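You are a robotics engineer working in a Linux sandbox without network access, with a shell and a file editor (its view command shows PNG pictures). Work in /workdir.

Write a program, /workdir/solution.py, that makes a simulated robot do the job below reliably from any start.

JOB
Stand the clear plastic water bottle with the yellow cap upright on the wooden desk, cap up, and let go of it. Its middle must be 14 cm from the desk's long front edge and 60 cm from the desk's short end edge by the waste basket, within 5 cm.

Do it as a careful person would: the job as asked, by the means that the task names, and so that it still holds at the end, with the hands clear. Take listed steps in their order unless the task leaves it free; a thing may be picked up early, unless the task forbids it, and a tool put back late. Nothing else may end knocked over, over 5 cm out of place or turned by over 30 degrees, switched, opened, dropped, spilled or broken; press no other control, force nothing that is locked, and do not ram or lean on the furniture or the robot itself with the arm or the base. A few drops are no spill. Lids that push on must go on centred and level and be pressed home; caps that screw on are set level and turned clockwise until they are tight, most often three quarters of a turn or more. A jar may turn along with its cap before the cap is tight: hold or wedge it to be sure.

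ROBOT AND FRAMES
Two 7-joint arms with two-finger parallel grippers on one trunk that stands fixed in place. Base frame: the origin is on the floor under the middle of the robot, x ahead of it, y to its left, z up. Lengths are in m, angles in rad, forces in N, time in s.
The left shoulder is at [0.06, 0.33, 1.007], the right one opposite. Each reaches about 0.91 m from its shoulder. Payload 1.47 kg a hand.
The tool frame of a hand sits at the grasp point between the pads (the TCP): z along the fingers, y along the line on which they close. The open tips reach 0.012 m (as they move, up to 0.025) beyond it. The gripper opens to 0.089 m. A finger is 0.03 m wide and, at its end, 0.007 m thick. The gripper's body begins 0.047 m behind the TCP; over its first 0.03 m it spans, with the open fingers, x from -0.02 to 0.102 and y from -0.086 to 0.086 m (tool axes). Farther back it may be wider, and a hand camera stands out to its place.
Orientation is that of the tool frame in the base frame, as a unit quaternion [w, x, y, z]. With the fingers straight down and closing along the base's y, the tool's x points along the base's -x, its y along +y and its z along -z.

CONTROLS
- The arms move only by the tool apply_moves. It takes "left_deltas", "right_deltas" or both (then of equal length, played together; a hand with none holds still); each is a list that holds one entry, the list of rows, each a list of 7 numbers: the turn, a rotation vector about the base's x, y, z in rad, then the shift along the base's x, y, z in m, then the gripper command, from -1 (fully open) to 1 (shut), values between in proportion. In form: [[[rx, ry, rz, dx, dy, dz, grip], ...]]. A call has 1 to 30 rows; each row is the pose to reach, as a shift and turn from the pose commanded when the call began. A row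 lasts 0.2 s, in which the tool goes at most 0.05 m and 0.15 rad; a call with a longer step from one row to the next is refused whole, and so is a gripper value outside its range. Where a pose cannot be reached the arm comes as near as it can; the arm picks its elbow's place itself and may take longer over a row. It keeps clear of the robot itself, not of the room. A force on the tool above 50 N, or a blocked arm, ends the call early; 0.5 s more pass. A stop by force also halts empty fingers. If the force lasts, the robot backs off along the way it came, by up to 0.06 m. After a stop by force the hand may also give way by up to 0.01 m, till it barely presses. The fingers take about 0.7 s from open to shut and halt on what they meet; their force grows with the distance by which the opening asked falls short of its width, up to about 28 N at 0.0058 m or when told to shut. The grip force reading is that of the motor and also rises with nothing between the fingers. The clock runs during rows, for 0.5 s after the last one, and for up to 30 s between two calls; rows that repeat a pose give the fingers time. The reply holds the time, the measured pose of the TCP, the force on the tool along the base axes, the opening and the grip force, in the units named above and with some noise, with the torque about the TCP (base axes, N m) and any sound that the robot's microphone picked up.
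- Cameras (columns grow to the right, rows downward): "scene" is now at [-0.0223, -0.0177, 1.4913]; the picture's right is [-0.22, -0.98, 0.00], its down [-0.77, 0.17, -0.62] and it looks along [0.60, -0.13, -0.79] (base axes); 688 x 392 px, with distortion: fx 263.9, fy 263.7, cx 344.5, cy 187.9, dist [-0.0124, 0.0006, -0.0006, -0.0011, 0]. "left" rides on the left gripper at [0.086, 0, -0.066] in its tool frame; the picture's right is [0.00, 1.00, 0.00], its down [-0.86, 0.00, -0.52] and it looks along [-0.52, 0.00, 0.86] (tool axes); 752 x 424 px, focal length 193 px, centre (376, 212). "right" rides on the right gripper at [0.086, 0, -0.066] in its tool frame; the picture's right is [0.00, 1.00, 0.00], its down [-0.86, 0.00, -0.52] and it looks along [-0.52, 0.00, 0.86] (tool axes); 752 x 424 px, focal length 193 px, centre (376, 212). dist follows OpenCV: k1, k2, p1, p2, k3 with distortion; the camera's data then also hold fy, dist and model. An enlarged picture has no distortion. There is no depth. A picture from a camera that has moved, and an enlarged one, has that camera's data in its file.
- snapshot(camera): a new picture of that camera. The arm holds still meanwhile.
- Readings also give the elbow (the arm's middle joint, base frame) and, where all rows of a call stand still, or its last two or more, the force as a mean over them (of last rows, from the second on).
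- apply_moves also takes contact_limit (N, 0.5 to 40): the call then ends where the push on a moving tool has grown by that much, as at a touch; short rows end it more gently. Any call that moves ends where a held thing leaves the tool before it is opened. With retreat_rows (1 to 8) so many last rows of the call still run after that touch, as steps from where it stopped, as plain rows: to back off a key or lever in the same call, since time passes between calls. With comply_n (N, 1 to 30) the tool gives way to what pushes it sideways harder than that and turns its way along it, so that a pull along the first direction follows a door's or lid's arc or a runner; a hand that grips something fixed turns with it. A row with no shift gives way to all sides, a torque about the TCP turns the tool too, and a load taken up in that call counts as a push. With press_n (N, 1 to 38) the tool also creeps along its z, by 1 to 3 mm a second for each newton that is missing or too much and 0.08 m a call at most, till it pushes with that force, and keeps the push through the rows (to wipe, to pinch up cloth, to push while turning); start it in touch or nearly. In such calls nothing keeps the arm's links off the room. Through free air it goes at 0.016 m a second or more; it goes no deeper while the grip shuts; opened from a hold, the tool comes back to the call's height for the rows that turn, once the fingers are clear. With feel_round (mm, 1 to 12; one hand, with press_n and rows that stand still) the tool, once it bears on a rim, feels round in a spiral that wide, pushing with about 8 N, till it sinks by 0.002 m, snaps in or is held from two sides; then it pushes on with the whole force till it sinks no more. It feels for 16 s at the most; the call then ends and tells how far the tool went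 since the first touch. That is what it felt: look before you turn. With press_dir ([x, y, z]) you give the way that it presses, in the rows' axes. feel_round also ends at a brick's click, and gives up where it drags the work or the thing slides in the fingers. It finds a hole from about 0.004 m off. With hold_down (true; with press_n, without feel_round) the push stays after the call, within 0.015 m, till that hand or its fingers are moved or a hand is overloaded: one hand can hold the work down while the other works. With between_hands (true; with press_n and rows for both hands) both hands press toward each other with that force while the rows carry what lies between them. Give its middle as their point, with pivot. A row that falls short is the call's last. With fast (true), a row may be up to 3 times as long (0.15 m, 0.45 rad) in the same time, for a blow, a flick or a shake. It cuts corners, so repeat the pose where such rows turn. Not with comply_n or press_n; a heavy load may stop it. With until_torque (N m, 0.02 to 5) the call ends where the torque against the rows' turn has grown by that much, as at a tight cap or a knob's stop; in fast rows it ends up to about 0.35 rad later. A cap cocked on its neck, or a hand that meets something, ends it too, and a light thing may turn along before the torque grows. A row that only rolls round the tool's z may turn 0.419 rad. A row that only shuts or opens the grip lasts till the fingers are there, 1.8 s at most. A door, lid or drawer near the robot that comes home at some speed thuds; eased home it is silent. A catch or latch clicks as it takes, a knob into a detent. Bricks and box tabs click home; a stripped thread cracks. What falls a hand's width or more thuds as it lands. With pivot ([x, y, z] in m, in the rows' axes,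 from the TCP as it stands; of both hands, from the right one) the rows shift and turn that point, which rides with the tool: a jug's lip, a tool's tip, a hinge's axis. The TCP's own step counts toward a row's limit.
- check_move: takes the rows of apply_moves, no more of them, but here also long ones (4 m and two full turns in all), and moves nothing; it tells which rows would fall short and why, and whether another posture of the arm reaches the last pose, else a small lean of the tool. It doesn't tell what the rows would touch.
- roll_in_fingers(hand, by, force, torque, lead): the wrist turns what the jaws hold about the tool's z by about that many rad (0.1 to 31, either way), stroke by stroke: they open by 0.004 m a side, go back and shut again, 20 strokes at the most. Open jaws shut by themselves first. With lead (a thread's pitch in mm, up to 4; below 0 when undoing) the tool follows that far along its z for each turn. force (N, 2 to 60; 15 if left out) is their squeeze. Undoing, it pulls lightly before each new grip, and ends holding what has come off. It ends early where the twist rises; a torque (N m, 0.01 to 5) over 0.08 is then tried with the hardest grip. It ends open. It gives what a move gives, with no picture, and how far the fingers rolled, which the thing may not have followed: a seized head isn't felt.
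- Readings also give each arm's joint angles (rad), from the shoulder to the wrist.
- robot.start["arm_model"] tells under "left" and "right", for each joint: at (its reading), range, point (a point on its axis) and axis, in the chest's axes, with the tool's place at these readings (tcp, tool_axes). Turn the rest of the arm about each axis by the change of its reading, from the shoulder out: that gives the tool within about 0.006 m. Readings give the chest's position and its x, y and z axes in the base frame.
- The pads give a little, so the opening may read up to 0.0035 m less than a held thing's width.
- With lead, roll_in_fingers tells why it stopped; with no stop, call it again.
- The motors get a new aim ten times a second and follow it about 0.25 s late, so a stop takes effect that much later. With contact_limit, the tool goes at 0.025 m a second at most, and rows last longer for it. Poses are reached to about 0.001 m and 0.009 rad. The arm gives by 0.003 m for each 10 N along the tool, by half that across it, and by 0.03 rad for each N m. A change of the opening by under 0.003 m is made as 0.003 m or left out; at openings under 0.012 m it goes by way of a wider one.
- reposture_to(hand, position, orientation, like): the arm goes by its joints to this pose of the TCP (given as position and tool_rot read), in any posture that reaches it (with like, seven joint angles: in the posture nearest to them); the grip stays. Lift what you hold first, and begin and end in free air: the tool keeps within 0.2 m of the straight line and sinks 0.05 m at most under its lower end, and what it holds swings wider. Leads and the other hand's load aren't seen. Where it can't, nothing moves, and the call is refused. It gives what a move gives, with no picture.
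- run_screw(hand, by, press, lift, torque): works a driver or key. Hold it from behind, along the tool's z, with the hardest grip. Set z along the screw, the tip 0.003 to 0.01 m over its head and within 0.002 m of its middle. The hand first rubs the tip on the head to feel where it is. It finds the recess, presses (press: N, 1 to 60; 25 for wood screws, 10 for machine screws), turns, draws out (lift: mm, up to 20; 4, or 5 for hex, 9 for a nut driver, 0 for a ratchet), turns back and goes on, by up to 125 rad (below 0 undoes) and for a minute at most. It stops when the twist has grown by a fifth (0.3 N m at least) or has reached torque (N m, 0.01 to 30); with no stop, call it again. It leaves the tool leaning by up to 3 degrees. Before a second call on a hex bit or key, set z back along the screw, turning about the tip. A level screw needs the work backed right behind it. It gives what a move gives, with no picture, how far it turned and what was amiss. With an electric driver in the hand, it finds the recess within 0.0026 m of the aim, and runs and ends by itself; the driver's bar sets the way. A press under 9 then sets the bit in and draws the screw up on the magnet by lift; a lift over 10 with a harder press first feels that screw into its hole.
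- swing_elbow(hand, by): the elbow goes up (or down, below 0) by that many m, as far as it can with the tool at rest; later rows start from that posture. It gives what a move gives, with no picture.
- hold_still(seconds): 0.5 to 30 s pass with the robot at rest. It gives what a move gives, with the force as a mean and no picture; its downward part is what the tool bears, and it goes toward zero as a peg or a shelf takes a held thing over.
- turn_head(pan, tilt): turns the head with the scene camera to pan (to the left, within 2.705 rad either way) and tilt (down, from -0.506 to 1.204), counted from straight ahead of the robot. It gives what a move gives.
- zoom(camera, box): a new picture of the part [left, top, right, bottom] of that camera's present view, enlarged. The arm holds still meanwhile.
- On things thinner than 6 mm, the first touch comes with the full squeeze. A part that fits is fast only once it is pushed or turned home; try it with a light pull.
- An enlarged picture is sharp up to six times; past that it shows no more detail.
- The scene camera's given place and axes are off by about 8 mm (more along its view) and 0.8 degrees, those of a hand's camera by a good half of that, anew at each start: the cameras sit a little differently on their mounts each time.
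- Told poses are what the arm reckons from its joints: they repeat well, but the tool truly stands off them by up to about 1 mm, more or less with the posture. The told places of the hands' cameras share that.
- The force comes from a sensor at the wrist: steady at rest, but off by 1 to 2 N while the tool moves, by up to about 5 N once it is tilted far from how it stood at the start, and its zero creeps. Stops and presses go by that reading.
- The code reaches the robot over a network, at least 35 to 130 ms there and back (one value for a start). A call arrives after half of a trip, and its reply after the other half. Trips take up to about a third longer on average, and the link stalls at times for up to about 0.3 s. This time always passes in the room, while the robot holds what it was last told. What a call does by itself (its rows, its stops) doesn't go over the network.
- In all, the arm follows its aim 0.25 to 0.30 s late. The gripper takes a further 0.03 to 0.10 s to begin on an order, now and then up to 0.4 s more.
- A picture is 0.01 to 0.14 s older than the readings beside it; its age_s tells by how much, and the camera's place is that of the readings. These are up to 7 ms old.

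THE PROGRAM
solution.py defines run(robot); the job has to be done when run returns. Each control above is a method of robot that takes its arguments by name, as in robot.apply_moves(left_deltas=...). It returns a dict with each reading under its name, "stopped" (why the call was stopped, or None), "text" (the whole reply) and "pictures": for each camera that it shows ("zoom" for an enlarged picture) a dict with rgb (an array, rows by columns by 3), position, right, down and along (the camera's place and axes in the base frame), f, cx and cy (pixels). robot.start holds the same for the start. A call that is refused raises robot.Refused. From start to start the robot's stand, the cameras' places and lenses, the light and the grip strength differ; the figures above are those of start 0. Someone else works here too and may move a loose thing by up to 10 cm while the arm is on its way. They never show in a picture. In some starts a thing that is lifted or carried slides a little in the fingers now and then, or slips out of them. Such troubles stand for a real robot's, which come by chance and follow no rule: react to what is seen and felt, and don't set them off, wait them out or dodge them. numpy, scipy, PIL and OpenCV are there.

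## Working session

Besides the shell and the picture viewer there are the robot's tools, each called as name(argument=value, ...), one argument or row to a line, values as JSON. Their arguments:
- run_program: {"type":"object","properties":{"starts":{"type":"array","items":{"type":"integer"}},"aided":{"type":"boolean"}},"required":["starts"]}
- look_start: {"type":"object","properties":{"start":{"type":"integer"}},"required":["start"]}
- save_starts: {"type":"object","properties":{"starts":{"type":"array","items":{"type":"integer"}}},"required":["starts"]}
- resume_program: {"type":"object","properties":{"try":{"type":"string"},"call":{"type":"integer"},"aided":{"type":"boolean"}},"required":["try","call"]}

Start 0 reads:
time_s: 0.0
left_position: [0.4432, 0.1332, 1.0321]
left_tool_rot: [0.0, 0.0, 1.0, 0.0]
left_force: [0.0, 0.0, 0.0]
left_moment: [0.0, 0.0, 0.0]
left_width: 0.0888
left_grip_force: 0.1
left_joint angles: [0.843, -0.173, -0.34, 2.028, -0.059, 1.276, -2.618]
left_elbow: [0.0722, 0.3431, 1.304]
right_position: [0.4756, -0.209, 0.976]
right_tool_rot: [0.0, 0.0, 1.0, 0.0]
right_force: [0.0, 0.0, 0.0]
right_moment: [0.0, 0.0, 0.0]
right_width: 0.0888
right_grip_force: 0.0
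right_joint angles: [1.37, -0.248, -1.012, 2.147, -0.232, 1.14, -2.67]
right_elbow: [0.0951, -0.383, 1.298]
chest position: [-0.0002, -0.0001, 1.0069]
chest axes: [[1.0, -0.0002, 0.0], [0.0002, 1.0, 0.0], [0.0, 0.0, 1.0]]
head pan, tilt: [-0.218, 0.906]
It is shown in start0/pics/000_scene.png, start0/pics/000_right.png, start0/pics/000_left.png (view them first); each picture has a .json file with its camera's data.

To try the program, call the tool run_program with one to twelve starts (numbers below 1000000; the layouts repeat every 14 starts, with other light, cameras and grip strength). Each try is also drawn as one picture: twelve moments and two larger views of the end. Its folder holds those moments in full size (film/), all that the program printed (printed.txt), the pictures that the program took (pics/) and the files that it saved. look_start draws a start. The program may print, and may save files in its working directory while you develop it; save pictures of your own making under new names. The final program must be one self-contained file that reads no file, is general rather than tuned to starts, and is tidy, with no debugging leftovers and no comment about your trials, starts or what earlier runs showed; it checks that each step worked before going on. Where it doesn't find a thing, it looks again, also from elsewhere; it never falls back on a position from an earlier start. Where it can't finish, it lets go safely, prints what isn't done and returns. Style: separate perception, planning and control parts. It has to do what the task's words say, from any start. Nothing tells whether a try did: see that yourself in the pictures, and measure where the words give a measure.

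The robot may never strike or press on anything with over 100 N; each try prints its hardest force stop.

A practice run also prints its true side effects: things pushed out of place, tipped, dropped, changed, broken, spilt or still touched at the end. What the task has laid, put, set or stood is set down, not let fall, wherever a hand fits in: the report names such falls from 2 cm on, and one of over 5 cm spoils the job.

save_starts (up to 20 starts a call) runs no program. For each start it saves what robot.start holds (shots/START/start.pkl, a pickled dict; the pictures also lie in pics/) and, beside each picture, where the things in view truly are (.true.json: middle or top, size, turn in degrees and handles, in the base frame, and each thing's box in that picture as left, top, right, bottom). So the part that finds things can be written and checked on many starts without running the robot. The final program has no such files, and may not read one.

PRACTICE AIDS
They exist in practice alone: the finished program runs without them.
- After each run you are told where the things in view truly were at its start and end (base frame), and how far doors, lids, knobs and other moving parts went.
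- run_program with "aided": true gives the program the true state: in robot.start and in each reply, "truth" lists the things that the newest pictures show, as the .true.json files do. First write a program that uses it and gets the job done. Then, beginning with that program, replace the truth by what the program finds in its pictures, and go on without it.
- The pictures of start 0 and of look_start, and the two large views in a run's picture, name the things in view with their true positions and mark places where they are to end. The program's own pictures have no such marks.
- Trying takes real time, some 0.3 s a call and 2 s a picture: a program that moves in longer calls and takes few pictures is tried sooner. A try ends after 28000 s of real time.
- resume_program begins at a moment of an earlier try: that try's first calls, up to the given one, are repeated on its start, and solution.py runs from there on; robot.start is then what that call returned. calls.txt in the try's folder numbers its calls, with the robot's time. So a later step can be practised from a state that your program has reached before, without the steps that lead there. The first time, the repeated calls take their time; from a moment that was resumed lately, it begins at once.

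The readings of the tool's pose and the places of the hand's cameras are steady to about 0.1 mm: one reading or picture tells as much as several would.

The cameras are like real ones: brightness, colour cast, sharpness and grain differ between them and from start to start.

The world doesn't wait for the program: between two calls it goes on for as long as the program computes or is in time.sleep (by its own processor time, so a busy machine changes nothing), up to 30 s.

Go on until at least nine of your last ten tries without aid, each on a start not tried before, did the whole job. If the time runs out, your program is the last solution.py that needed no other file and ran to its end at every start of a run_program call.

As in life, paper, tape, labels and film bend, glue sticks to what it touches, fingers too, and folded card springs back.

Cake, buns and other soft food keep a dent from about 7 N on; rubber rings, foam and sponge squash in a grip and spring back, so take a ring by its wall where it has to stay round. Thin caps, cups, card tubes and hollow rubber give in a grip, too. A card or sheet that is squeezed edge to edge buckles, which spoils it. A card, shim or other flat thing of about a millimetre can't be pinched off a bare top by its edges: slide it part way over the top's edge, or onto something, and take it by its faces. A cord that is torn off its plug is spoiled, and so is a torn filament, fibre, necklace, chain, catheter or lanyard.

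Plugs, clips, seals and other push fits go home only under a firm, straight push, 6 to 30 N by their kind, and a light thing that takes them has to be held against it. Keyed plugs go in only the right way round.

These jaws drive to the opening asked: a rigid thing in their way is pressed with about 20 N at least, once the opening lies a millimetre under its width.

```bash
cd /workdir; ls -laR . | head -50; cat start0/pics/*.json
```

```text
.:
total 16
drwxr-xr-x  4 agent agent 4096 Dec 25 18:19 .
drwxr-xr-x 22 root  root  4096 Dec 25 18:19 ..
drwxr-xr-x  2 agent agent 4096 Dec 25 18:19 pics
drwxr-xr-x  3 agent agent 4096 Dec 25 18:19 start0

./pics:
total 8
drwxr-xr-x 2 agent agent 4096 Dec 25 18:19 .
drwxr-xr-x 4 agent agent 4096 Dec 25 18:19 ..

./start0:
total 12
drwxr-xr-x 3 agent agent 4096 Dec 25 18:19 .
drwxr-xr-x 4 agent agent 4096 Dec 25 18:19 ..
drwxr-xr-x 2 agent agent 4096 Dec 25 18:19 pics

./start0/pics:
total 1100
drwxr-xr-x 2 agent agent   4096 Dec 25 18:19 .
drwxr-xr-x 3 agent agent   4096 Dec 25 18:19 ..
-rw-r--r-- 1 agent agent    194 Jan  1  1970 000_left.json
-rw-r--r-- 1 agent agent 388491 Jan  1  1970 000_left.png
-rw-r--r-- 1 agent agent    197 Jan  1  1970 000_right.json
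-rw-r--r-- 1 agent agent 366136 Jan  1  1970 000_right.png
-rw-r--r-- 1 agent agent    281 Jan  1  1970 000_scene.json
-rw-r--r-- 1 agent agent 344613 Jan  1  1970 000_scene.png
{"position": [0.3567, 0.1326, 1.0979], "right": [0.0012, 1.0, -0.0016], "down": [0.8555, -0.0002, 0.518], "along": [0.518, -0.002, -0.8555], "f": 192.8, "cx": 376.0, "cy": 212.0, "age_s": 0.043}{"position": [0.3884, -0.209, 1.0422], "right": [0.0014, 1.0, -0.0009], "down": [0.8555, -0.0007, 0.5177], "along": [0.5177, -0.0016, -0.8555], "f": 192.8, "cx": 376.0, "cy": 212.0, "age_s": 0.021}{"position": [-0.0223, -0.0177, 1.4913], "right": [-0.2173, -0.9761, 0.0], "down": [-0.7679, 0.1709, -0.6174], "along": [0.6026, -0.1342, -0.7867], "f": 263.9, "cx": 344.5, "cy": 187.9, "fy": 263.7, "dist": [-0.0124, 0.0006, -0.0006, -0.0011, 0], "model": "radial", "age_s": 0.045}
```

View /workdir/start0/pics/000_scene.png

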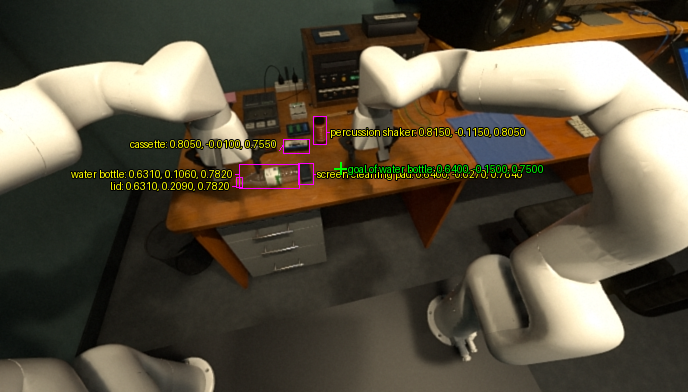

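View /workdir/start0/pics/000_right.png

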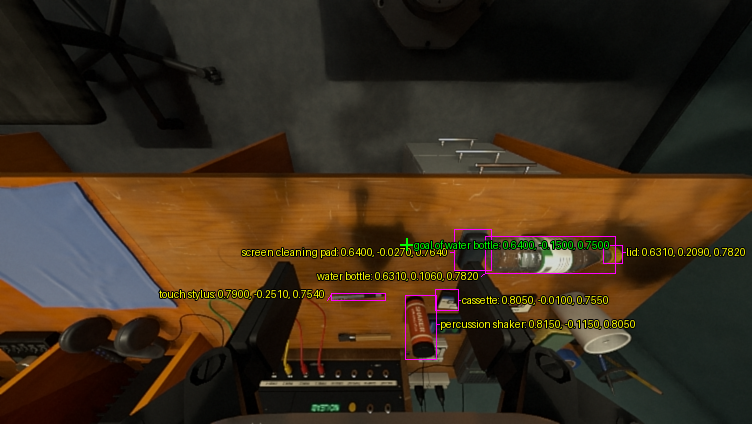

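View /workdir/start0/pics/000_left.png

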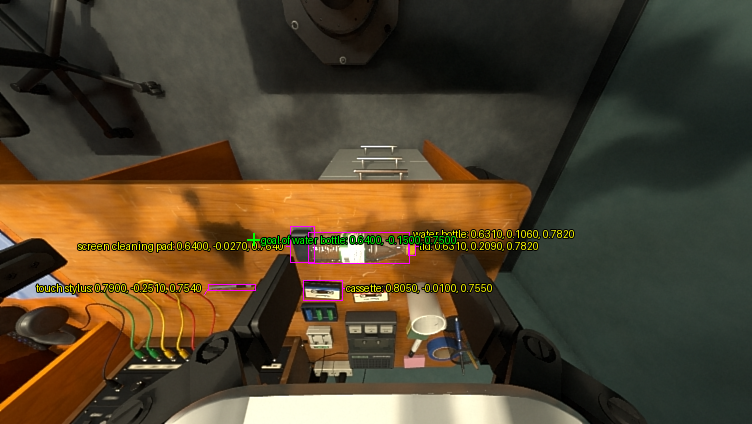

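save_starts(
  starts=[0,1,2,3,4,5,6,7,8,9,10,11,12,13,14,15,16,17,18,19],
)

```text
shots/0: start.pkl, pics/000_scene.true.json, pics/000_right.true.json, pics/000_left.true.json
shots/1: start.pkl, pics/000_scene.true.json, pics/000_right.true.json, pics/000_left.true.json
shots/2: start.pkl, pics/000_scene.true.json, pics/000_right.true.json, pics/000_left.true.json
shots/3: start.pkl, pics/000_scene.true.json, pics/000_right.true.json, pics/000_left.true.json
shots/4: start.pkl, pics/000_scene.true.json, pics/000_right.true.json, pics/000_left.true.json
shots/5: start.pkl, pics/000_scene.true.json, pics/000_right.true.json, pics/000_left.true.json
shots/6: start.pkl, pics/000_scene.true.json, pics/000_right.true.json, pics/000_left.true.json
shots/7: start.pkl, pics/000_scene.true.json, pics/000_right.true.json, pics/000_left.true.json
shots/8: start.pkl, pics/000_scene.true.json, pics/000_right.true.json, pics/000_left.true.json
shots/9: start.pkl, pics/000_scene.true.json, pics/000_right.true.json, pics/000_left.true.json
shots/10: start.pkl, pics/000_scene.true.json, pics/000_right.true.json, pics/000_left.true.json
shots/11: start.pkl, pics/000_scene.true.json, pics/000_right.true.json, pics/000_left.true.json
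shots/12: start.pkl, pics/000_scene.true.json, pics/000_right.true.json, pics/000_left.true.json
shots/13: start.pkl, pics/000_scene.true.json, pics/000_right.true.json, pics/000_left.true.json
shots/14: start.pkl, pics/000_scene.true.json, pics/000_right.true.json, pics/000_left.true.json
shots/15: start.pkl, pics/000_scene.true.json, pics/000_right.true.json, pics/000_left.true.json
shots/16: start.pkl, pics/000_scene.true.json, pics/000_right.true.json, pics/000_left.true.json
shots/17: start.pkl, pics/000_scene.true.json, pics/000_right.true.json, pics/000_left.true.json
shots/18: start.pkl, pics/000_scene.true.json, pics/000_right.true.json, pics/000_left.true.json
shots/19: start.pkl, pics/000_scene.true.json, pics/000_right.true.json, pics/000_left.true.json
```

```bash
cd /workdir; ls -R shots | head -40; nproc; free -g; python3 -V; python3 -c "import cv2,scipy,numpy;print(cv2.__version__,scipy.__version__,numpy.__version__)"; pip list 2>/dev/null
```

```text
shots:
0
1
10
11
12
13
14
15
16
17
18
19
2
3
4
5
6
7
8
9

shots/0:
pics
start.pkl

shots/0/pics:
000_left.json
000_left.png
000_left.true.json
000_right.json
000_right.png
000_right.true.json
000_scene.json
000_scene.png
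000_scene.true.json

shots/1:
pics
start.pkl
2
               total        used        free      shared  buff/cache   available
Mem:               3           0           3           0           0           3
Swap:              0           0           0
Python 3.13.15
4.12.0 1.16.1 2.3.5
```

```bash
cd /workdir; cat shots/0/pics/000_scene.true.json; echo; python3 -c "
import pickle,pprint
d=pickle.load(open('shots/0/start.pkl','rb'))
for k,v in d.items():
    if k=='pictures':
        for c,p in v.items(): print(c,{a:(b if a!='rgb' else b.shape) for a,b in p.items()})
    else: print(k,':',v)
"
python3 - <<'E'
import json
for s in range(20):
    seen={}
    for c in ['scene','left','right']:
        t=json.load(open(f'/workdir/shots/{s}/pics/000_{c}.true.json'))
        if s==0 and c=='scene': print(type(t))
E
```

```text
{"time_s": 0.0, "things": [{"name": "water bottle", "centre": [0.631, 0.106, 0.782], "size": [0.064, 0.064, 0.213], "yaw": -180.0, "tilt": 90, "foot_top_z": [0.742, 0.822], "box": [239, 164, 299, 188]}, {"name": "side desk front", "top": [0.64, -0.13, 0.75], "size": [1.04, 0.24], "yaw": -90.0}, {"name": "lid", "centre": [0.631, 0.209, 0.782], "size": [0.032, 0.032, 0.013], "yaw": -180.0, "tilt": 90, "foot_top_z": [0.762, 0.802], "box": [236, 177, 242, 187]}, {"name": "screen cleaning pad", "centre": [0.64, -0.027, 0.764], "size": [0.085, 0.045, 0.028], "yaw": 0.0, "tilt": 0, "foot_top_z": [0.75, 0.777], "box": [298, 163, 313, 184]}, {"name": "touch stylus", "centre": [0.79, -0.251, 0.754], "size": [0.125, 0.01, 0.008], "yaw": -85.0, "tilt": 0, "foot_top_z": [0.75, 0.758]}, {"name": "percussion shaker", "centre": [0.815, -0.115, 0.805], "size": [0.044, 0.044, 0.11], "yaw": -90.0, "tilt": 0, "foot_top_z": [0.75, 0.86], "box": [313, 116, 326, 144]}, {"name":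 "cassette", "centre": [0.805, -0.01, 0.755], "size": [0.1, 0.064, 0.011], "yaw": -96.0, "tilt": 0, "foot_top_z": [0.75, 0.76], "box": [283, 139, 309, 153]}]}
stopped : None
text : time_s: 0.0
left_position: [0.4432, 0.1332, 1.0321]
left_tool_rot: [0.0, 0.0, 1.0, 0.0]
left_force: [0.0, 0.0, 0.0]
left_moment: [0.0, 0.0, 0.0]
left_width: 0.0888
left_grip_force: 0.1
left_joint angles: [0.843, -0.173, -0.34, 2.028, -0.059, 1.276, -2.618]
left_elbow: [0.0722, 0.3431, 1.304]
right_position: [0.4756, -0.209, 0.976]
right_tool_rot: [0.0, 0.0, 1.0, 0.0]
right_force: [0.0, 0.0, 0.0]
right_moment: [0.0, 0.0, 0.0]
right_width: 0.0888
right_grip_force: 0.0
right_joint angles: [1.37, -0.248, -1.012, 2.147, -0.232, 1.14, -2.67]
right_elbow: [0.0951, -0.383, 1.298]
chest position: [-0.0002, -0.0001, 1.0069]
chest axes: [[1.0, -0.0002, 0.0], [0.0002, 1.0, 0.0], [0.0, 0.0, 1.0]]
head pan, tilt: [-0.218, 0.906]
time_s : 0.0
left_position : [0.4432, 0.1332, 1.0321]
left_tool_rot : [0.0, 0.0, 1.0, 0.0]
left_force : [0.0, 0.0, 0.0]
left_moment : [0.0, 0.0, 0.0]
left_width : 0.0888
left_grip_force : 0.1
left_joint angles : [0.843, -0.173, -0.34, 2.028, -0.059, 1.276, -2.618]
left_elbow : [0.0722, 0.3431, 1.304]
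right_position : [0.4756, -0.209, 0.976]
right_tool_rot : [0.0, 0.0, 1.0, 0.0]
right_force : [0.0, 0.0, 0.0]
right_moment : [0.0, 0.0, 0.0]
right_width : 0.0888
right_grip_force : 0.0
right_joint angles : [1.37, -0.248, -1.012, 2.147, -0.232, 1.14, -2.67]
right_elbow : [0.0951, -0.383, 1.298]
chest position : [-0.0002, -0.0001, 1.0069]
chest axes : [[1.0, -0.0002, 0.0], [0.0002, 1.0, 0.0], [0.0, 0.0, 1.0]]
head pan, tilt : [-0.218, 0.906]
scene {'position': array([-0.0223, -0.0177,  1.4913]), 'right': array([-0.2173, -0.9761,  0.    ]), 'down': array([-0.7679,  0.1709, -0.6174]), 'along': array([ 0.6026, -0.1342, -0.7867]), 'f': 263.9, 'cx': 344.5, 'cy': 187.9, 'fy': 263.7, 'dist': array([-0.0124,  0.0006, -0.0006, -0.0011,  0.    ]), 'model': 'radial', 'age_s': 0.045, 'rgb': (392, 688, 3)}
right {'position': array([ 0.3884, -0.209 ,  1.0422]), 'right': array([ 1.4e-03,  1.0e+00, -9.0e-04]), 'down': array([ 8.555e-01, -7.000e-04,  5.177e-01]), 'along': array([ 0.5177, -0.0016, -0.8555]), 'f': 192.8, 'cx': 376.0, 'cy': 212.0, 'age_s': 0.021, 'rgb': (424, 752, 3)}
left {'position': array([0.3567, 0.1326, 1.0979]), 'right': array([ 0.0012,  1.    , -0.0016]), 'down': array([ 8.555e-01, -2.000e-04,  5.180e-01]), 'along': array([ 0.518 , -0.002 , -0.8555]), 'f': 192.8, 'cx': 376.0, 'cy': 212.0, 'age_s': 0.043, 'rgb': (424, 752, 3)}
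arm_model : {'left': {'at': [0.84264, -0.17244, -0.33999, 2.02842, -0.05899, 1.27636, -2.61747], 'range': [[-3.05433, 3.05433], [-2.02458, 2.05949], [-3.05433, 3.05433], [-0.05236, 3.15905], [-3.05433, 3.05433], [-1.65806, 3.10669], [-3.05433, 3.05433]], 'point': [[0.06, 0.33, 0.0], [0.06, 0.33, 0.0], [0.0265, 0.3675, 0.2887], [0.072, 0.3428, 0.2971], [0.3775, 0.1714, 0.2718], [0.3775, 0.1714, 0.2718], [0.4433, 0.1333, 0.1749]], 'axis': [[0.0, 0.0, -1.0], [0.7464, 0.6655, 0.0], [0.1142, -0.1281, -0.9852], [0.485, 0.8727, -0.0572], [-0.8283, 0.4793, 0.29], [0.5006, 0.8657, -0.0008], [0.0003, 0.0008, 1.0]], 'slides': [False, False, False, False, False, False, False], 'tcp': [0.4432, 0.1332, 0.0251], 'tool_axes': [[-1.0, 0.0003, 0.0003], [0.0003, 1.0, -0.0008], [-0.0003, -0.0008, -1.0]]}, 'right': {'at': [1.36973, -0.24853, -1.01159, 2.14693, -0.23161, 1.139, -2.67035], 'range': [[-3.05433, 3.05433], [-2.02458, 2.05949], [-3.05433, 3.05433], [-0.05236, 3.15905], [-3.05433, 3.05433], [-1.65806, 3.10669], [-3.05433, 3.05433]], 'point': [[0.06, -0.33, 0.0], [0.06, -0.33, 0.0], [0.0456, -0.4006, 0.284], [0.0946, -0.383, 0.2909], [0.408, -0.2435, 0.2159], [0.408, -0.2435, 0.2159], [0.4757, -0.209, 0.1189]], 'axis': [[0.0, 0.0, 1.0], [-0.9799, 0.1997, 0.0], [-0.0491, -0.241, 0.9693], [-0.3558, 0.911, 0.2085], [0.8094, 0.4119, -0.4187], [-0.4535, 0.8912, 0.0], [-0.0002, -0.0001, -1.0]], 'slides': [False, False, False, False, False, False, False], 'tcp': [0.4757, -0.2091, -0.0309], 'tool_axes': [[-1.0, 0.0005, 0.0002], [0.0005, 1.0, -0.0001], [-0.0002, -0.0001, -1.0]]}}
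<class 'dict'>
```

```bash
cd /workdir; python3 - <<'E'
import json,pickle
for s in range(20):
    seen={}
    for c in ['scene','left','right']:
        t=json.load(open(f'/workdir/shots/{s}/pics/000_{c}.true.json'))
        for th in t['things']:
            seen[th['name']]=th
    d=pickle.load(open(f'shots/{s}/start.pkl','rb'))
    print('==',s,d['left_position'],d['right_position'],d['head pan, tilt'],d['chest position'],d['left_tool_rot'],d['right_tool_rot'])
    for n,th in seen.items():
        print('   ',n,th.get('centre',th.get('top')),th['size'],th['yaw'],th.get('tilt'))
E
python3 - <<'E'
import cv2,numpy as np
for k in range(0,20,6):
    ims=[]
    for s in range(k,k+6):
        im=cv2.imread(f'/workdir/shots/{s%20}/pics/000_scene.png'); cv2.putText(im,str(s%20),(5,25),0,0.8,(0,255,255),2); ims.append(im)
    cv2.imwrite(f'/workdir/pics/m{k}.png',np.vstack([np.hstack(ims[i:i+2]) for i in (0,2,4)]))
E
```

```text
== 0 [0.4432, 0.1332, 1.0321] [0.4756, -0.209, 0.976] [-0.218, 0.906] [-0.0002, -0.0001, 1.0069] [0.0, 0.0, 1.0, 0.0] [0.0, 0.0, 1.0, 0.0]
    water bottle [0.631, 0.106, 0.782] [0.064, 0.064, 0.213] -180.0 90
    side desk front [0.64, -0.13, 0.75] [1.04, 0.24] -90.0 None
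    lid [0.631, 0.209, 0.782] [0.032, 0.032, 0.013] -180.0 90
    screen cleaning pad [0.64, -0.027, 0.764] [0.085, 0.045, 0.028] 0.0 0
    touch stylus [0.79, -0.251, 0.754] [0.125, 0.01, 0.008] -85.0 0
    percussion shaker [0.815, -0.115, 0.805] [0.044, 0.044, 0.11] -90.0 0
    cassette [0.805, -0.01, 0.755] [0.1, 0.064, 0.011] -96.0 0
== 1 [0.4521, 0.221, 1.0584] [0.4291, -0.1736, 1.0087] [-0.04, 0.96] [-0.0001, 0.0001, 1.007] [0.0, 0.0, 1.0, 0.0] [0.0, 0.0, 1.0, 0.0]
    water bottle [0.681, 0.106, 0.782] [0.064, 0.064, 0.213] -180.0 90
    side desk front [0.69, -0.13, 0.75] [1.04, 0.24] -90.0 None
    lid [0.681, 0.209, 0.782] [0.032, 0.032, 0.013] -180.0 90
    screen cleaning pad [0.69, -0.027, 0.764] [0.085, 0.045, 0.028] 0.0 0
== 2 [0.4117, 0.2107, 1.0405] [0.4252, -0.1821, 1.0048] [0.257, 0.866] [-0.0001, -0.0001, 1.0068] [0.0, 0.0, 1.0, 0.0] [0.0, 0.002, 1.0, -0.001]
    water bottle [0.681, 0.156, 0.782] [0.064, 0.064, 0.213] -180.0 90
    side desk front [0.69, -0.08, 0.75] [1.04, 0.24] -90.0 None
    lid [0.681, 0.259, 0.782] [0.032, 0.032, 0.013] -180.0 90
    screen cleaning pad [0.69, 0.023, 0.764] [0.085, 0.045, 0.028] 0.0 0
== 3 [0.4956, 0.2001, 0.9721] [0.4223, -0.1904, 1.0714] [0.264, 1.04] [0.0, -0.0003, 1.007] [-0.001, 0.0, 1.0, 0.0] [-0.001, 0.003, 1.0, -0.002]
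    water bottle [0.631, 0.106, 0.782] [0.064, 0.064, 0.213] -180.0 90
    side desk front [0.64, -0.13, 0.75] [1.04, 0.24] -90.0 None
    lid [0.631, 0.209, 0.782] [0.032, 0.032, 0.013] -180.0 90
    screen cleaning pad [0.64, -0.027, 0.764] [0.085, 0.045, 0.028] 0.0 0
    mug [0.825, 0.27, 0.797] [0.116, 0.078, 0.095] 50.0 0
    cassette [0.805, -0.01, 0.755] [0.1, 0.064, 0.011] -96.0 0
== 4 [0.4672, 0.2024, 0.9911] [0.4347, -0.1594, 1.0663] [-0.166, 0.862] [0.0, -0.0001, 1.0068] [0.002, 0.001, 1.0, -0.001] [0.001, 0.001, 1.0, -0.001]
    water bottle [0.681, 0.106, 0.782] [0.064, 0.064, 0.213] -180.0 90
    side desk front [0.69, -0.13, 0.75] [1.04, 0.24] -90.0 None
    lid [0.681, 0.209, 0.782] [0.032, 0.032, 0.013] -180.0 90
    screen cleaning pad [0.69, -0.027, 0.764] [0.085, 0.045, 0.028] 0.0 0
== 5 [0.4983, 0.2056, 0.9747] [0.4463, -0.1239, 0.9805] [0.026, 0.738] [0.0001, 0.0001, 1.0069] [0.0, 0.0, 1.0, 0.0] [0.0, 0.002, 1.0, 0.001]
    water bottle [0.681, 0.156, 0.782] [0.064, 0.064, 0.213] -180.0 90
    side desk front [0.69, -0.08, 0.75] [1.04, 0.24] -90.0 None
    lid [0.681, 0.259, 0.782] [0.032, 0.032, 0.013] -180.0 90
    screen cleaning pad [0.69, 0.023, 0.764] [0.085, 0.045, 0.028] 0.0 0
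    mug [0.875, 0.32, 0.797] [0.116, 0.078, 0.095] 50.0 0
    cassette [0.855, 0.04, 0.755] [0.1, 0.064, 0.011] -96.0 0
== 6 [0.6212, 0.2337, 0.9732] [0.4298, -0.1716, 1.005] [0.012, 0.967] [0.0001, 0.0001, 1.007] [0.0, 0.001, 1.0, 0.0] [0.0, 0.0, 1.0, 0.0]
    water bottle [0.631, 0.106, 0.782] [0.064, 0.064, 0.213] -180.0 90
    side desk front [0.64, -0.13, 0.75] [1.04, 0.24] -90.0 None
    lid [0.631, 0.209, 0.782] [0.032, 0.032, 0.013] -180.0 90
    mug [0.825, 0.27, 0.797] [0.116, 0.078, 0.095] 50.0 0
    cassette [0.805, -0.01, 0.755] [0.1, 0.064, 0.011] -96.0 0
    screen cleaning pad [0.64, -0.027, 0.764] [0.085, 0.045, 0.028] 0.0 0Traceback (most recent call last):
  File "<stdin>", line 11, in <module>
KeyError: 'size'
```

View /workdir/pics/m0.png

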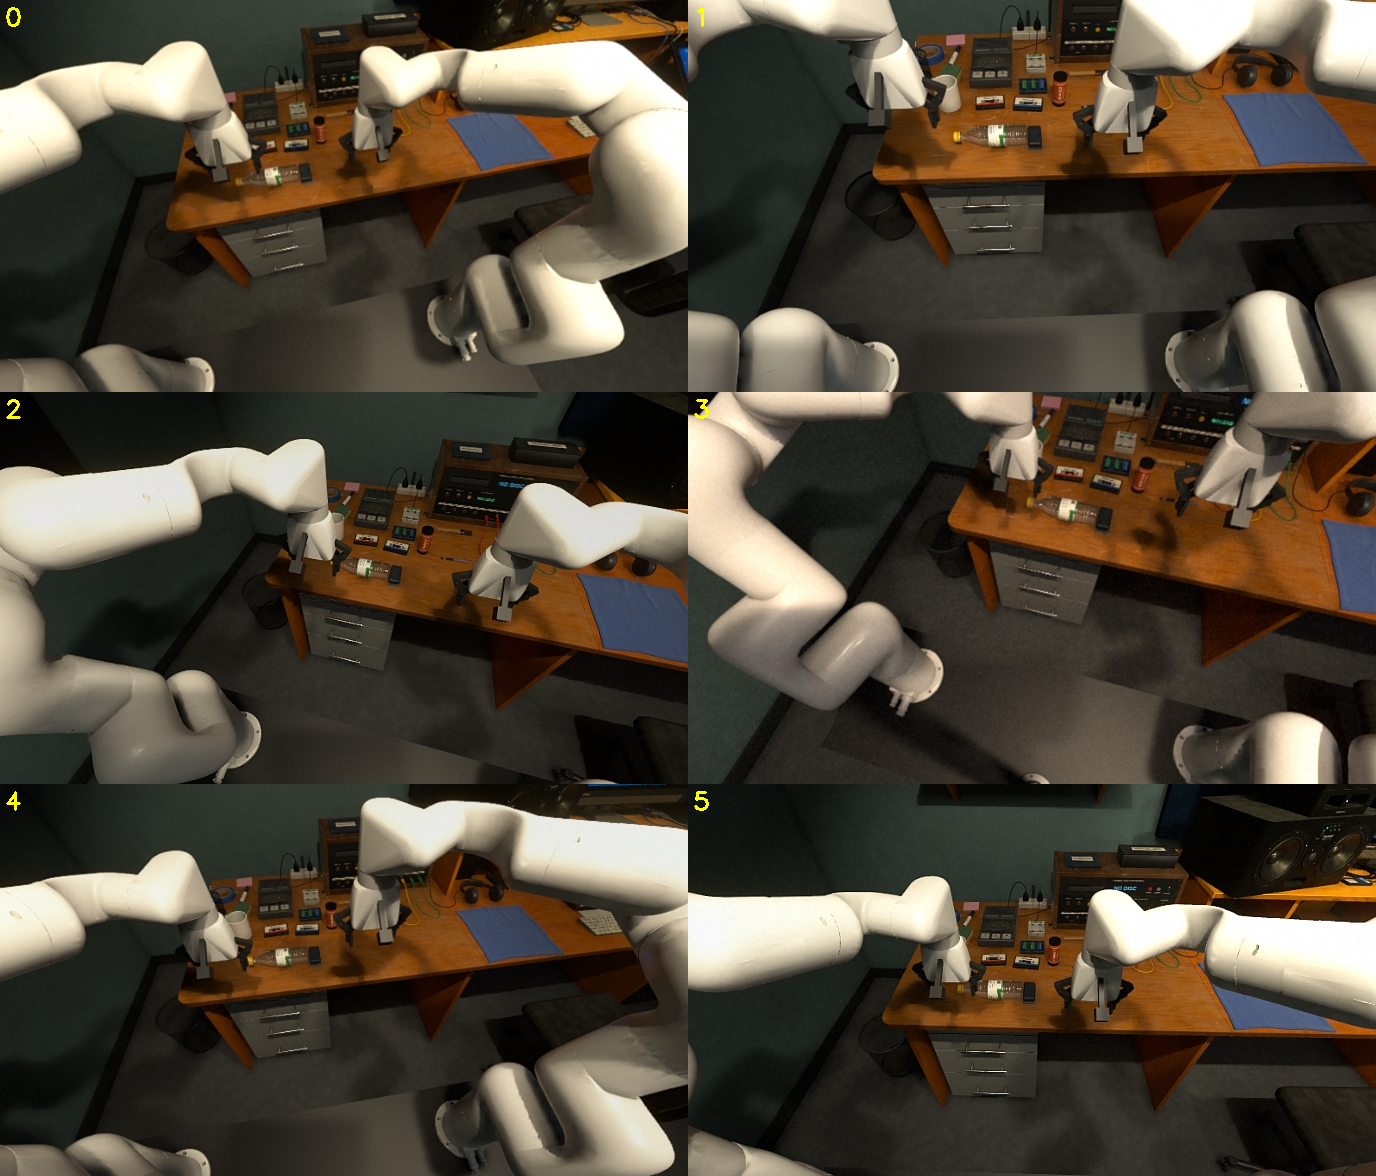

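View /workdir/pics/m6.png

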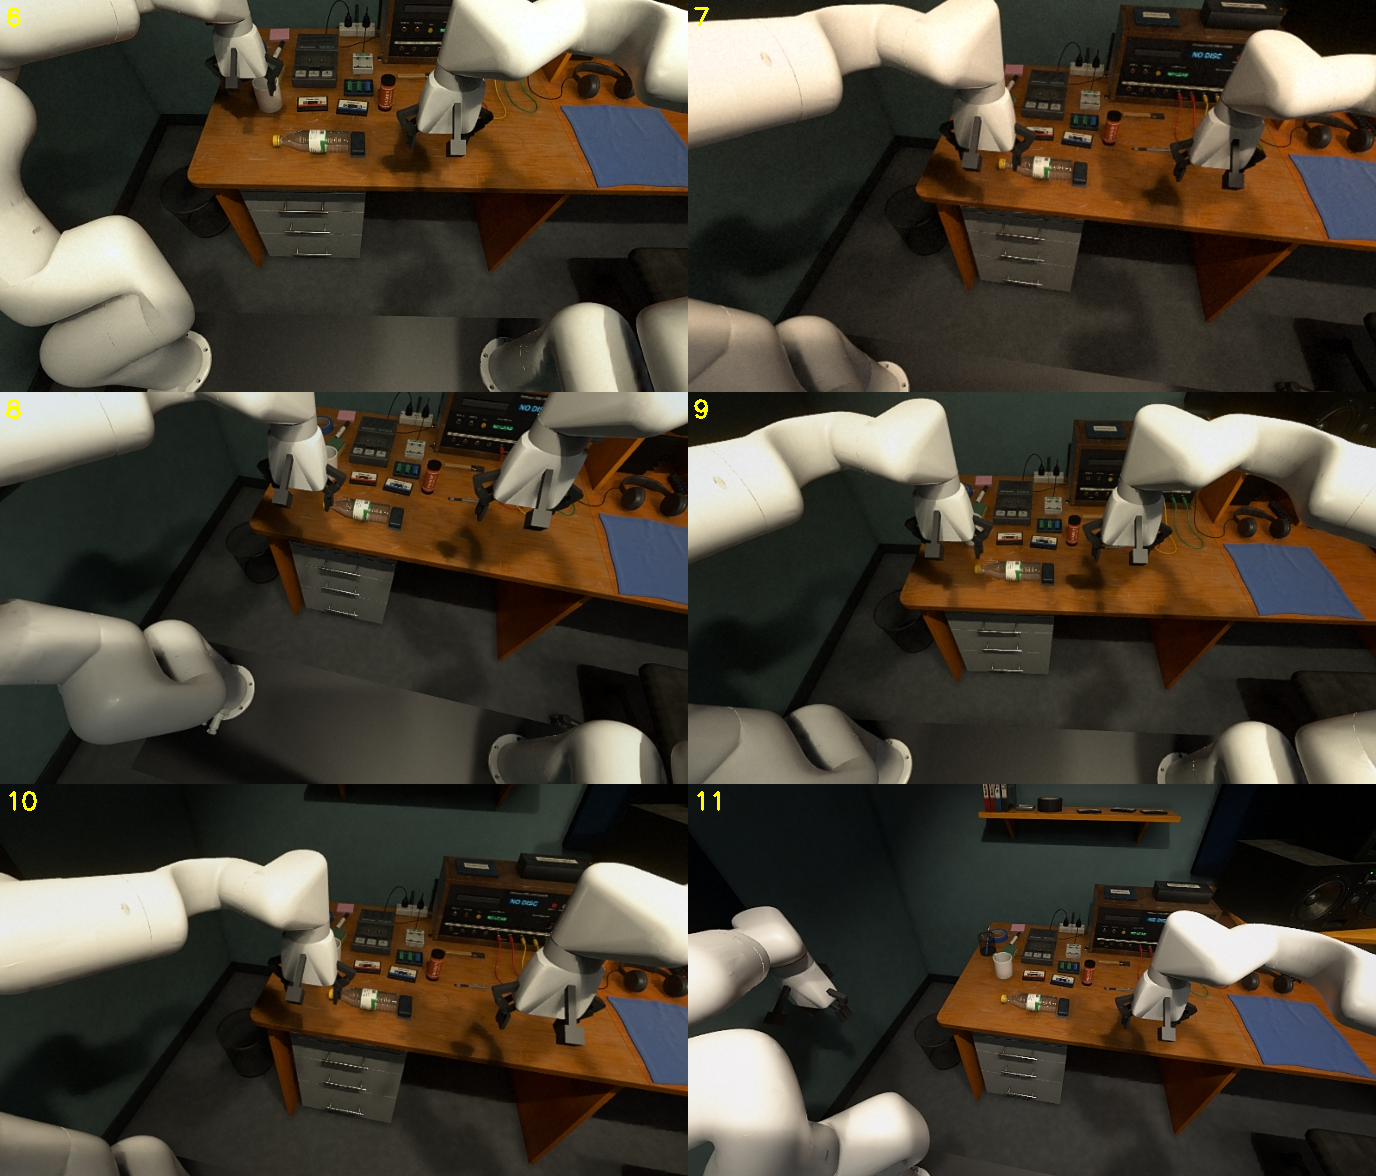

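```bash
cd /workdir; python3 - <<'E'
import json,pickle
for s in range(20):
    seen={}
    for c in ['scene','left','right']:
        t=json.load(open(f'/workdir/shots/{s}/pics/000_{c}.true.json'))
        for th in t['things']:
            seen[th['name']]=th
    d=pickle.load(open(f'shots/{s}/start.pkl','rb'))
    print('==',s,d['left_position'],d['right_position'],d['head pan, tilt'],d['left_tool_rot'],d['right_tool_rot'])
    print('    ',d['left_joint angles'],d['right_joint angles'],d['left_width'],d['right_width'])
    for n,th in seen.items():
        if n in('water bottle','side desk front') or 'size' not in th: print('   ',{k:v for k,v in th.items() if k!='box'})
    print('    ',list(seen))
E
```

```text
== 0 [0.4432, 0.1332, 1.0321] [0.4756, -0.209, 0.976] [-0.218, 0.906] [0.0, 0.0, 1.0, 0.0] [0.0, 0.0, 1.0, 0.0]
     [0.843, -0.173, -0.34, 2.028, -0.059, 1.276, -2.618] [1.37, -0.248, -1.012, 2.147, -0.232, 1.14, -2.67] 0.0888 0.0888
    {'name': 'water bottle', 'centre': [0.631, 0.106, 0.782], 'size': [0.064, 0.064, 0.213], 'yaw': -180.0, 'tilt': 90, 'foot_top_z': [0.742, 0.822]}
    {'name': 'side desk front', 'top': [0.64, -0.13, 0.75], 'size': [1.04, 0.24], 'yaw': -90.0}
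     ['water bottle', 'side desk front', 'lid', 'screen cleaning pad', 'touch stylus', 'percussion shaker', 'cassette']
== 1 [0.4521, 0.221, 1.0584] [0.4291, -0.1736, 1.0087] [-0.04, 0.96] [0.0, 0.0, 1.0, 0.0] [0.0, 0.0, 1.0, 0.0]
     [1.192, -0.365, -0.775, 2.026, -0.258, 1.388, -2.641] [1.436, -0.436, -0.888, 2.173, -0.351, 1.272, -2.436] 0.0889 0.0889
    {'name': 'water bottle', 'centre': [0.681, 0.106, 0.782], 'size': [0.064, 0.064, 0.213], 'yaw': -180.0, 'tilt': 90, 'foot_top_z': [0.742, 0.822]}
    {'name': 'side desk front', 'top': [0.69, -0.13, 0.75], 'size': [1.04, 0.24], 'yaw': -90.0}
     ['water bottle', 'side desk front', 'lid', 'screen cleaning pad']
== 2 [0.4117, 0.2107, 1.0405] [0.4252, -0.1821, 1.0048] [0.257, 0.866] [0.0, 0.0, 1.0, 0.0] [0.0, 0.002, 1.0, -0.001]
     [0.66, -0.382, -0.279, 2.192, -0.106, 1.319, -2.716] [1.424, -0.468, -0.885, 2.201, -0.375, 1.272, -2.428] 0.0889 0.0889
    {'name': 'water bottle', 'centre': [0.681, 0.156, 0.782], 'size': [0.064, 0.064, 0.213], 'yaw': -180.0, 'tilt': 90, 'foot_top_z': [0.742, 0.822]}
    {'name': 'side desk front', 'top': [0.69, -0.08, 0.75], 'size': [1.04, 0.24], 'yaw': -90.0}
     ['water bottle', 'side desk front', 'lid', 'screen cleaning pad']
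== 3 [0.4956, 0.2001, 0.9721] [0.4223, -0.1904, 1.0714] [0.264, 1.04] [-0.001, 0.0, 1.0, 0.0] [-0.001, 0.003, 1.0, -0.002]
     [1.888, -0.548, -1.382, 2.051, -0.565, 1.26, -2.41] [1.429, -0.504, -0.826, 2.037, -0.367, 1.473, -2.426] 0.0888 0.0888
    {'name': 'water bottle', 'centre': [0.631, 0.106, 0.782], 'size': [0.064, 0.064, 0.213], 'yaw': -180.0, 'tilt': 90, 'foot_top_z': [0.742, 0.822]}
    {'name': 'side desk front', 'top': [0.64, -0.13, 0.75], 'size': [1.04, 0.24], 'yaw': -90.0}
     ['water bottle', 'side desk front', 'lid', 'screen cleaning pad', 'mug', 'cassette']
== 4 [0.4672, 0.2024, 0.9911] [0.4347, -0.1594, 1.0663] [-0.166, 0.862] [0.002, 0.001, 1.0, -0.001] [0.001, 0.001, 1.0, -0.001]
     [0.632, -0.169, -0.309, 2.145, -0.056, 1.154, -2.794] [1.491, -0.398, -0.878, 1.986, -0.307, 1.424, -2.44] 0.0888 0.0888
    {'name': 'water bottle', 'centre': [0.681, 0.106, 0.782], 'size': [0.064, 0.064, 0.213], 'yaw': -180.0, 'tilt': 90, 'foot_top_z': [0.742, 0.822]}
    {'name': 'side desk front', 'top': [0.69, -0.13, 0.75], 'size': [1.04, 0.24], 'yaw': -90.0}
     ['water bottle', 'side desk front', 'lid', 'screen cleaning pad']
== 5 [0.4983, 0.2056, 0.9747] [0.4463, -0.1239, 0.9805] [0.026, 0.738] [0.0, 0.0, 1.0, 0.0] [0.0, 0.002, 1.0, 0.001]
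     [0.271, -0.049, 0.005, 2.075, 0.0, 1.117, -2.866] [0.637, -0.115, -0.141, 2.128, -0.017, 1.127, -2.635] 0.0889 0.0889
    {'name': 'water bottle', 'centre': [0.681, 0.156, 0.782], 'size': [0.064, 0.064, 0.213], 'yaw': -180.0, 'tilt': 90, 'foot_top_z': [0.742, 0.822]}
    {'name': 'side desk front', 'top': [0.69, -0.08, 0.75], 'size': [1.04, 0.24], 'yaw': -90.0}
     ['water bottle', 'side desk front', 'lid', 'screen cleaning pad', 'mug', 'cassette']
== 6 [0.6212, 0.2337, 0.9732] [0.4298, -0.1716, 1.005] [0.012, 0.967] [0.0, 0.001, 1.0, 0.0] [0.0, 0.0, 1.0, 0.0]
     [-0.515, 0.461, 0.859, 1.583, -0.361, 1.265, -2.74] [1.44, -0.424, -0.894, 2.176, -0.344, 1.258, -2.44] 0.0888 0.0888
    {'name': 'water bottle', 'centre': [0.631, 0.106, 0.782], 'size': [0.064, 0.064, 0.213], 'yaw': -180.0, 'tilt': 90, 'foot_top_z': [0.742, 0.822]}
    {'name': 'side desk front', 'top': [0.64, -0.13, 0.75], 'size': [1.04, 0.24], 'yaw': -90.0}
    {'name': 'tape rewind key', 'centre': [0.922, 0.164, 0.795], 'handles': [[0.922, 0.164, 0.799]], 'moves': 'slides', 'axis': [0.0, 0.0, -1.0], 'now': -0.0, 'shut_open': [0.0, 0.004]}
    {'name': 'tape play key', 'centre': [0.922, 0.12, 0.795], 'handles': [[0.922, 0.12, 0.799]], 'moves': 'slides', 'axis': [0.0, 0.0, -1.0], 'now': -0.0, 'shut_open': [0.0, 0.004]}
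    {'name': 'tape stop key', 'centre': [0.922, 0.076, 0.795], 'handles': [[0.922, 0.076, 0.799]], 'moves': 'slides', 'axis': [0.0, 0.0, -1.0], 'now': -0.0, 'shut_open': [0.0, 0.004]}
    {'name': 'sponge', 'centre': [0.96, 0.27, 0.766], 'corners': [[1.009, 0.291, 0.753], [0.921, 0.307, 0.753], [0.911, 0.248, 0.767], [0.999, 0.233, 0.779]], 'top_z': 0.782}
    {'name': 'cassette lid', 'centre': [0.991, 0.12, 0.803], 'handles': [[0.947, 0.12, 0.805]], 'moves': 'turns', 'axis': [0.0, 1.0, 0.0], 'pivot': [1.041, 0.12, 0.805], 'now': -0.0, 'shut_open': [0.0, 100.0]}
     ['water bottle', 'side desk front', 'lid', 'mug', 'cassette', 'screen cleaning pad', 'tape rewind key', 'tape play key', 'tape stop key', 'pencil', 'sponge', 'pen', 'pen pot', 'rechargeable battery', 'cassette lid']
== 7 [0.4343, 0.16, 1.0403] [0.4978, -0.2632, 0.9907] [0.143, 0.848] [0.0, 0.0, 1.0, 0.001] [0.0, 0.0, 1.0, 0.0]
     [0.696, -0.236, -0.241, 2.07, -0.059, 1.302, -2.663] [1.393, -0.272, -1.141, 2.079, -0.267, 1.19, -2.775] 0.0889 0.0889
    {'name': 'water bottle', 'centre': [0.681, 0.106, 0.782], 'size': [0.064, 0.064, 0.213], 'yaw': -180.0, 'tilt': 90, 'foot_top_z': [0.742, 0.822]}
    {'name': 'side desk front', 'top': [0.69, -0.13, 0.75], 'size': [1.04, 0.24], 'yaw': -90.0}
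     ['water bottle', 'side desk front', 'lid', 'screen cleaning pad', 'touch stylus', 'percussion shaker']
== 8 [0.4119, 0.2111, 1.0506] [0.4278, -0.1776, 1.0778] [0.251, 1.004] [0.0, 0.0, 1.0, 0.001] [0.002, -0.001, 1.0, 0.002]
     [0.658, -0.382, -0.276, 2.162, -0.105, 1.351, -2.717] [1.449, -0.461, -0.834, 1.997, -0.339, 1.466, -2.442] 0.0888 0.0888
    {'name': 'water bottle', 'centre': [0.681, 0.156, 0.782], 'size': [0.064, 0.064, 0.213], 'yaw': -180.0, 'tilt': 90, 'foot_top_z': [0.742, 0.822]}
    {'name': 'side desk front', 'top': [0.69, -0.08, 0.75], 'size': [1.04, 0.24], 'yaw': -90.0}
     ['water bottle', 'side desk front', 'lid', 'screen cleaning pad']
== 9 [0.4257, 0.1811, 1.0686] [0.4315, -0.1671, 1.0651] [0.044, 0.852] [0.0, 0.0, 1.0, 0.0] [0.0, 0.0, 1.0, 0.0]
     [0.679, -0.295, -0.25, 2.044, -0.073, 1.386, -2.688] [1.477, -0.426, -0.867, 2.007, -0.325, 1.428, -2.436] 0.0888 0.0888
    {'name': 'water bottle', 'centre': [0.631, 0.106, 0.782], 'size': [0.064, 0.064, 0.213], 'yaw': -180.0, 'tilt': 90, 'foot_top_z': [0.742, 0.822]}
    {'name': 'side desk front', 'top': [0.64, -0.13, 0.75], 'size': [1.04, 0.24], 'yaw': -90.0}
     ['water bottle', 'side desk front', 'lid', 'screen cleaning pad']
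== 10 [0.4257, 0.1822, 1.0424] [0.4046, -0.2244, 1.0648] [0.209, 0.707] [0.001, 0.0, 1.0, 0.0] [0.0, 0.0, 1.0, 0.0]
     [0.684, -0.298, -0.26, 2.119, -0.079, 1.311, -2.688] [1.351, -0.632, -0.775, 2.131, -0.428, 1.499, -2.424] 0.0887 0.0887
    {'name': 'water bottle', 'centre': [0.681, 0.106, 0.782], 'size': [0.064, 0.064, 0.213], 'yaw': -180.0, 'tilt': 90, 'foot_top_z': [0.742, 0.822]}
    {'name': 'side desk front', 'top': [0.69, -0.13, 0.75], 'size': [1.04, 0.24], 'yaw': -90.0}
     ['water bottle', 'side desk front', 'lid', 'screen cleaning pad']
== 11 [0.3417, 0.6153, 1.0128] [0.427, -0.1787, 1.0207] [0.162, 0.691] [0.0, -0.001, 1.0, -0.001] [0.0, 0.0, 1.0, 0.0]
     [-0.731, -0.257, -0.056, 2.175, -0.012, 1.223, 2.363] [1.429, -0.459, -0.873, 2.152, -0.36, 1.314, -2.435] 0.0889 0.0889
    {'name': 'water bottle', 'centre': [0.681, 0.156, 0.782], 'size': [0.064, 0.064, 0.213], 'yaw': -180.0, 'tilt': 90, 'foot_top_z': [0.742, 0.822]}
    {'name': 'side desk front', 'top': [0.69, -0.08, 0.75], 'size': [1.04, 0.24], 'yaw': -90.0}
     ['water bottle', 'side desk front', 'screen cleaning pad']
== 12 [0.449, 0.6693, 1.0199] [0.4233, -0.186, 1.0374] [0.363, 0.726] [0.0, 0.0, 1.0, 0.0] [0.0, -0.001, 1.0, -0.001]
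     [-0.471, 0.134, -0.265, 1.731, 0.037, 1.281, 2.396] [1.421, -0.494, -0.848, 2.128, -0.372, 1.372, -2.431] 0.0888 0.0888
    {'name': 'water bottle', 'centre': [0.681, 0.106, 0.782], 'size': [0.064, 0.064, 0.213], 'yaw': -180.0, 'tilt': 90, 'foot_top_z': [0.742, 0.822]}
    {'name': 'side desk front', 'top': [0.69, -0.13, 0.75], 'size': [1.04, 0.24], 'yaw': -90.0}
     ['water bottle', 'side desk front', 'screen cleaning pad']
== 13 [0.4939, 0.2032, 0.9836] [0.476, -0.2259, 1.0077] [0.182, 0.787] [-0.001, -0.002, 1.0, 0.0] [0.0, 0.001, 1.0, 0.0]
     [1.857, -0.545, -1.346, 2.037, -0.553, 1.286, -2.419] [1.684, -0.581, -1.182, 2.065, -0.546, 1.354, -2.443] 0.089 0.089
    {'name': 'water bottle', 'centre': [0.681, 0.156, 0.782], 'size': [0.064, 0.064, 0.213], 'yaw': -180.0, 'tilt': 90, 'foot_top_z': [0.742, 0.822]}
    {'name': 'side desk front', 'top': [0.69, -0.08, 0.75], 'size': [1.04, 0.24], 'yaw': -90.0}
     ['water bottle', 'side desk front', 'lid', 'screen cleaning pad', 'mug', 'cassette', 'touch stylus']
== 14 [0.4184, 0.1977, 1.046] [0.4093, -0.2159, 1.0453] [-0.145, 1.04] [0.0, 0.0, 1.0, 0.0] [0.0, 0.001, 1.0, 0.0]
     [0.672, -0.344, -0.271, 2.145, -0.093, 1.328, -2.704] [1.374, -0.613, -0.808, 2.168, -0.435, 1.438, -2.414] 0.0887 0.0887
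    {'name': 'water bottle', 'centre': [0.631, 0.106, 0.782], 'size': [0.064, 0.064, 0.213], 'yaw': -180.0, 'tilt': 90, 'foot_top_z': [0.742, 0.822]}
    {'name': 'side desk front', 'top': [0.64, -0.13, 0.75], 'size': [1.04, 0.24], 'yaw': -90.0}
     ['water bottle', 'side desk front', 'lid', 'screen cleaning pad']
== 15 [0.4269, 0.1792, 1.069] [0.4525, -0.2061, 0.9873] [0.332, 0.668] [0.0, 0.0, 1.0, 0.0] [0.0, 0.001, 1.0, 0.0]
     [0.681, -0.29, -0.248, 2.037, -0.072, 1.388, -2.686] [1.637, -0.576, -1.121, 2.169, -0.536, 1.29, -2.388] 0.0889 0.0889
    {'name': 'water bottle', 'centre': [0.681, 0.106, 0.782], 'size': [0.064, 0.064, 0.213], 'yaw': -180.0, 'tilt': 90, 'foot_top_z': [0.742, 0.822]}
    {'name': 'side desk front', 'top': [0.69, -0.13, 0.75], 'size': [1.04, 0.24], 'yaw': -90.0}
     ['water bottle', 'side desk front', 'screen cleaning pad', 'lid']
== 16 [0.4559, 0.2054, 0.9788] [0.4423, -0.1365, 1.0312] [0.478, 0.909] [0.0, 0.0, 1.0, 0.0] [0.0, 0.0, 1.0, 0.0]
     [1.445, -0.389, -1.019, 2.196, -0.358, 1.18, -2.541] [0.956, -0.19, -0.447, 2.039, -0.086, 1.276, -2.601] 0.0888 0.0888
    {'name': 'water bottle', 'centre': [0.681, 0.156, 0.782], 'size': [0.064, 0.064, 0.213], 'yaw': -180.0, 'tilt': 90, 'foot_top_z': [0.742, 0.822]}
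    {'name': 'side desk front', 'top': [0.69, -0.08, 0.75], 'size': [1.04, 0.24], 'yaw': -90.0}
     ['water bottle', 'side desk front', 'lid', 'screen cleaning pad']
== 17 [0.4436, 0.1344, 1.0104] [0.4136, -0.2075, 1.0436] [0.11, 1.021] [0.0, -0.001, 1.0, 0.0] [0.001, 0.0, 1.0, 0.0]
     [0.714, -0.159, -0.227, 2.084, -0.038, 1.213, -2.637] [1.395, -0.585, -0.824, 2.155, -0.422, 1.421, -2.414] 0.0889 0.0889
    {'name': 'water bottle', 'centre': [0.631, 0.106, 0.782], 'size': [0.064, 0.064, 0.213], 'yaw': -180.0, 'tilt': 90, 'foot_top_z': [0.742, 0.822]}
    {'name': 'side desk front', 'top': [0.64, -0.13, 0.75], 'size': [1.04, 0.24], 'yaw': -90.0}
     ['water bottle', 'side desk front', 'lid', 'screen cleaning pad']
== 18 [0.4385, 0.1474, 1.0258] [0.4439, -0.2215, 0.9812] [0.305, 0.942] [0.0, 0.001, 1.0, 0.0] [0.0, 0.002, 1.0, 0.0]
     [0.7, -0.201, -0.229, 2.079, -0.047, 1.26, -2.653] [1.597, -0.649, -1.094, 2.22, -0.59, 1.307, -2.363] 0.0888 0.0888
    {'name': 'water bottle', 'centre': [0.681, 0.106, 0.782], 'size': [0.064, 0.064, 0.213], 'yaw': -180.0, 'tilt': 90, 'foot_top_z': [0.742, 0.822]}
    {'name': 'side desk front', 'top': [0.69, -0.13, 0.75], 'size': [1.04, 0.24], 'yaw': -90.0}
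     ['water bottle', 'side desk front', 'lid', 'screen cleaning pad']
== 19 [0.4016, 0.2298, 1.0789] [0.4236, -0.1856, 1.0237] [0.204, 0.686] [0.0, 0.0, 1.0, 0.0] [0.0, 0.0, 1.0, 0.0]
     [0.632, -0.433, -0.272, 2.122, -0.113, 1.44, -2.744] [1.421, -0.49, -0.862, 2.162, -0.377, 1.332, -2.428] 0.0888 0.0888
    {'name': 'water bottle', 'centre': [0.681, 0.156, 0.782], 'size': [0.064, 0.064, 0.213], 'yaw': -180.0, 'tilt': 90, 'foot_top_z': [0.742, 0.822]}
    {'name': 'side desk front', 'top': [0.69, -0.08, 0.75], 'size': [1.04, 0.24], 'yaw': -90.0}
     ['water bottle', 'side desk front', 'lid', 'screen cleaning pad']
```

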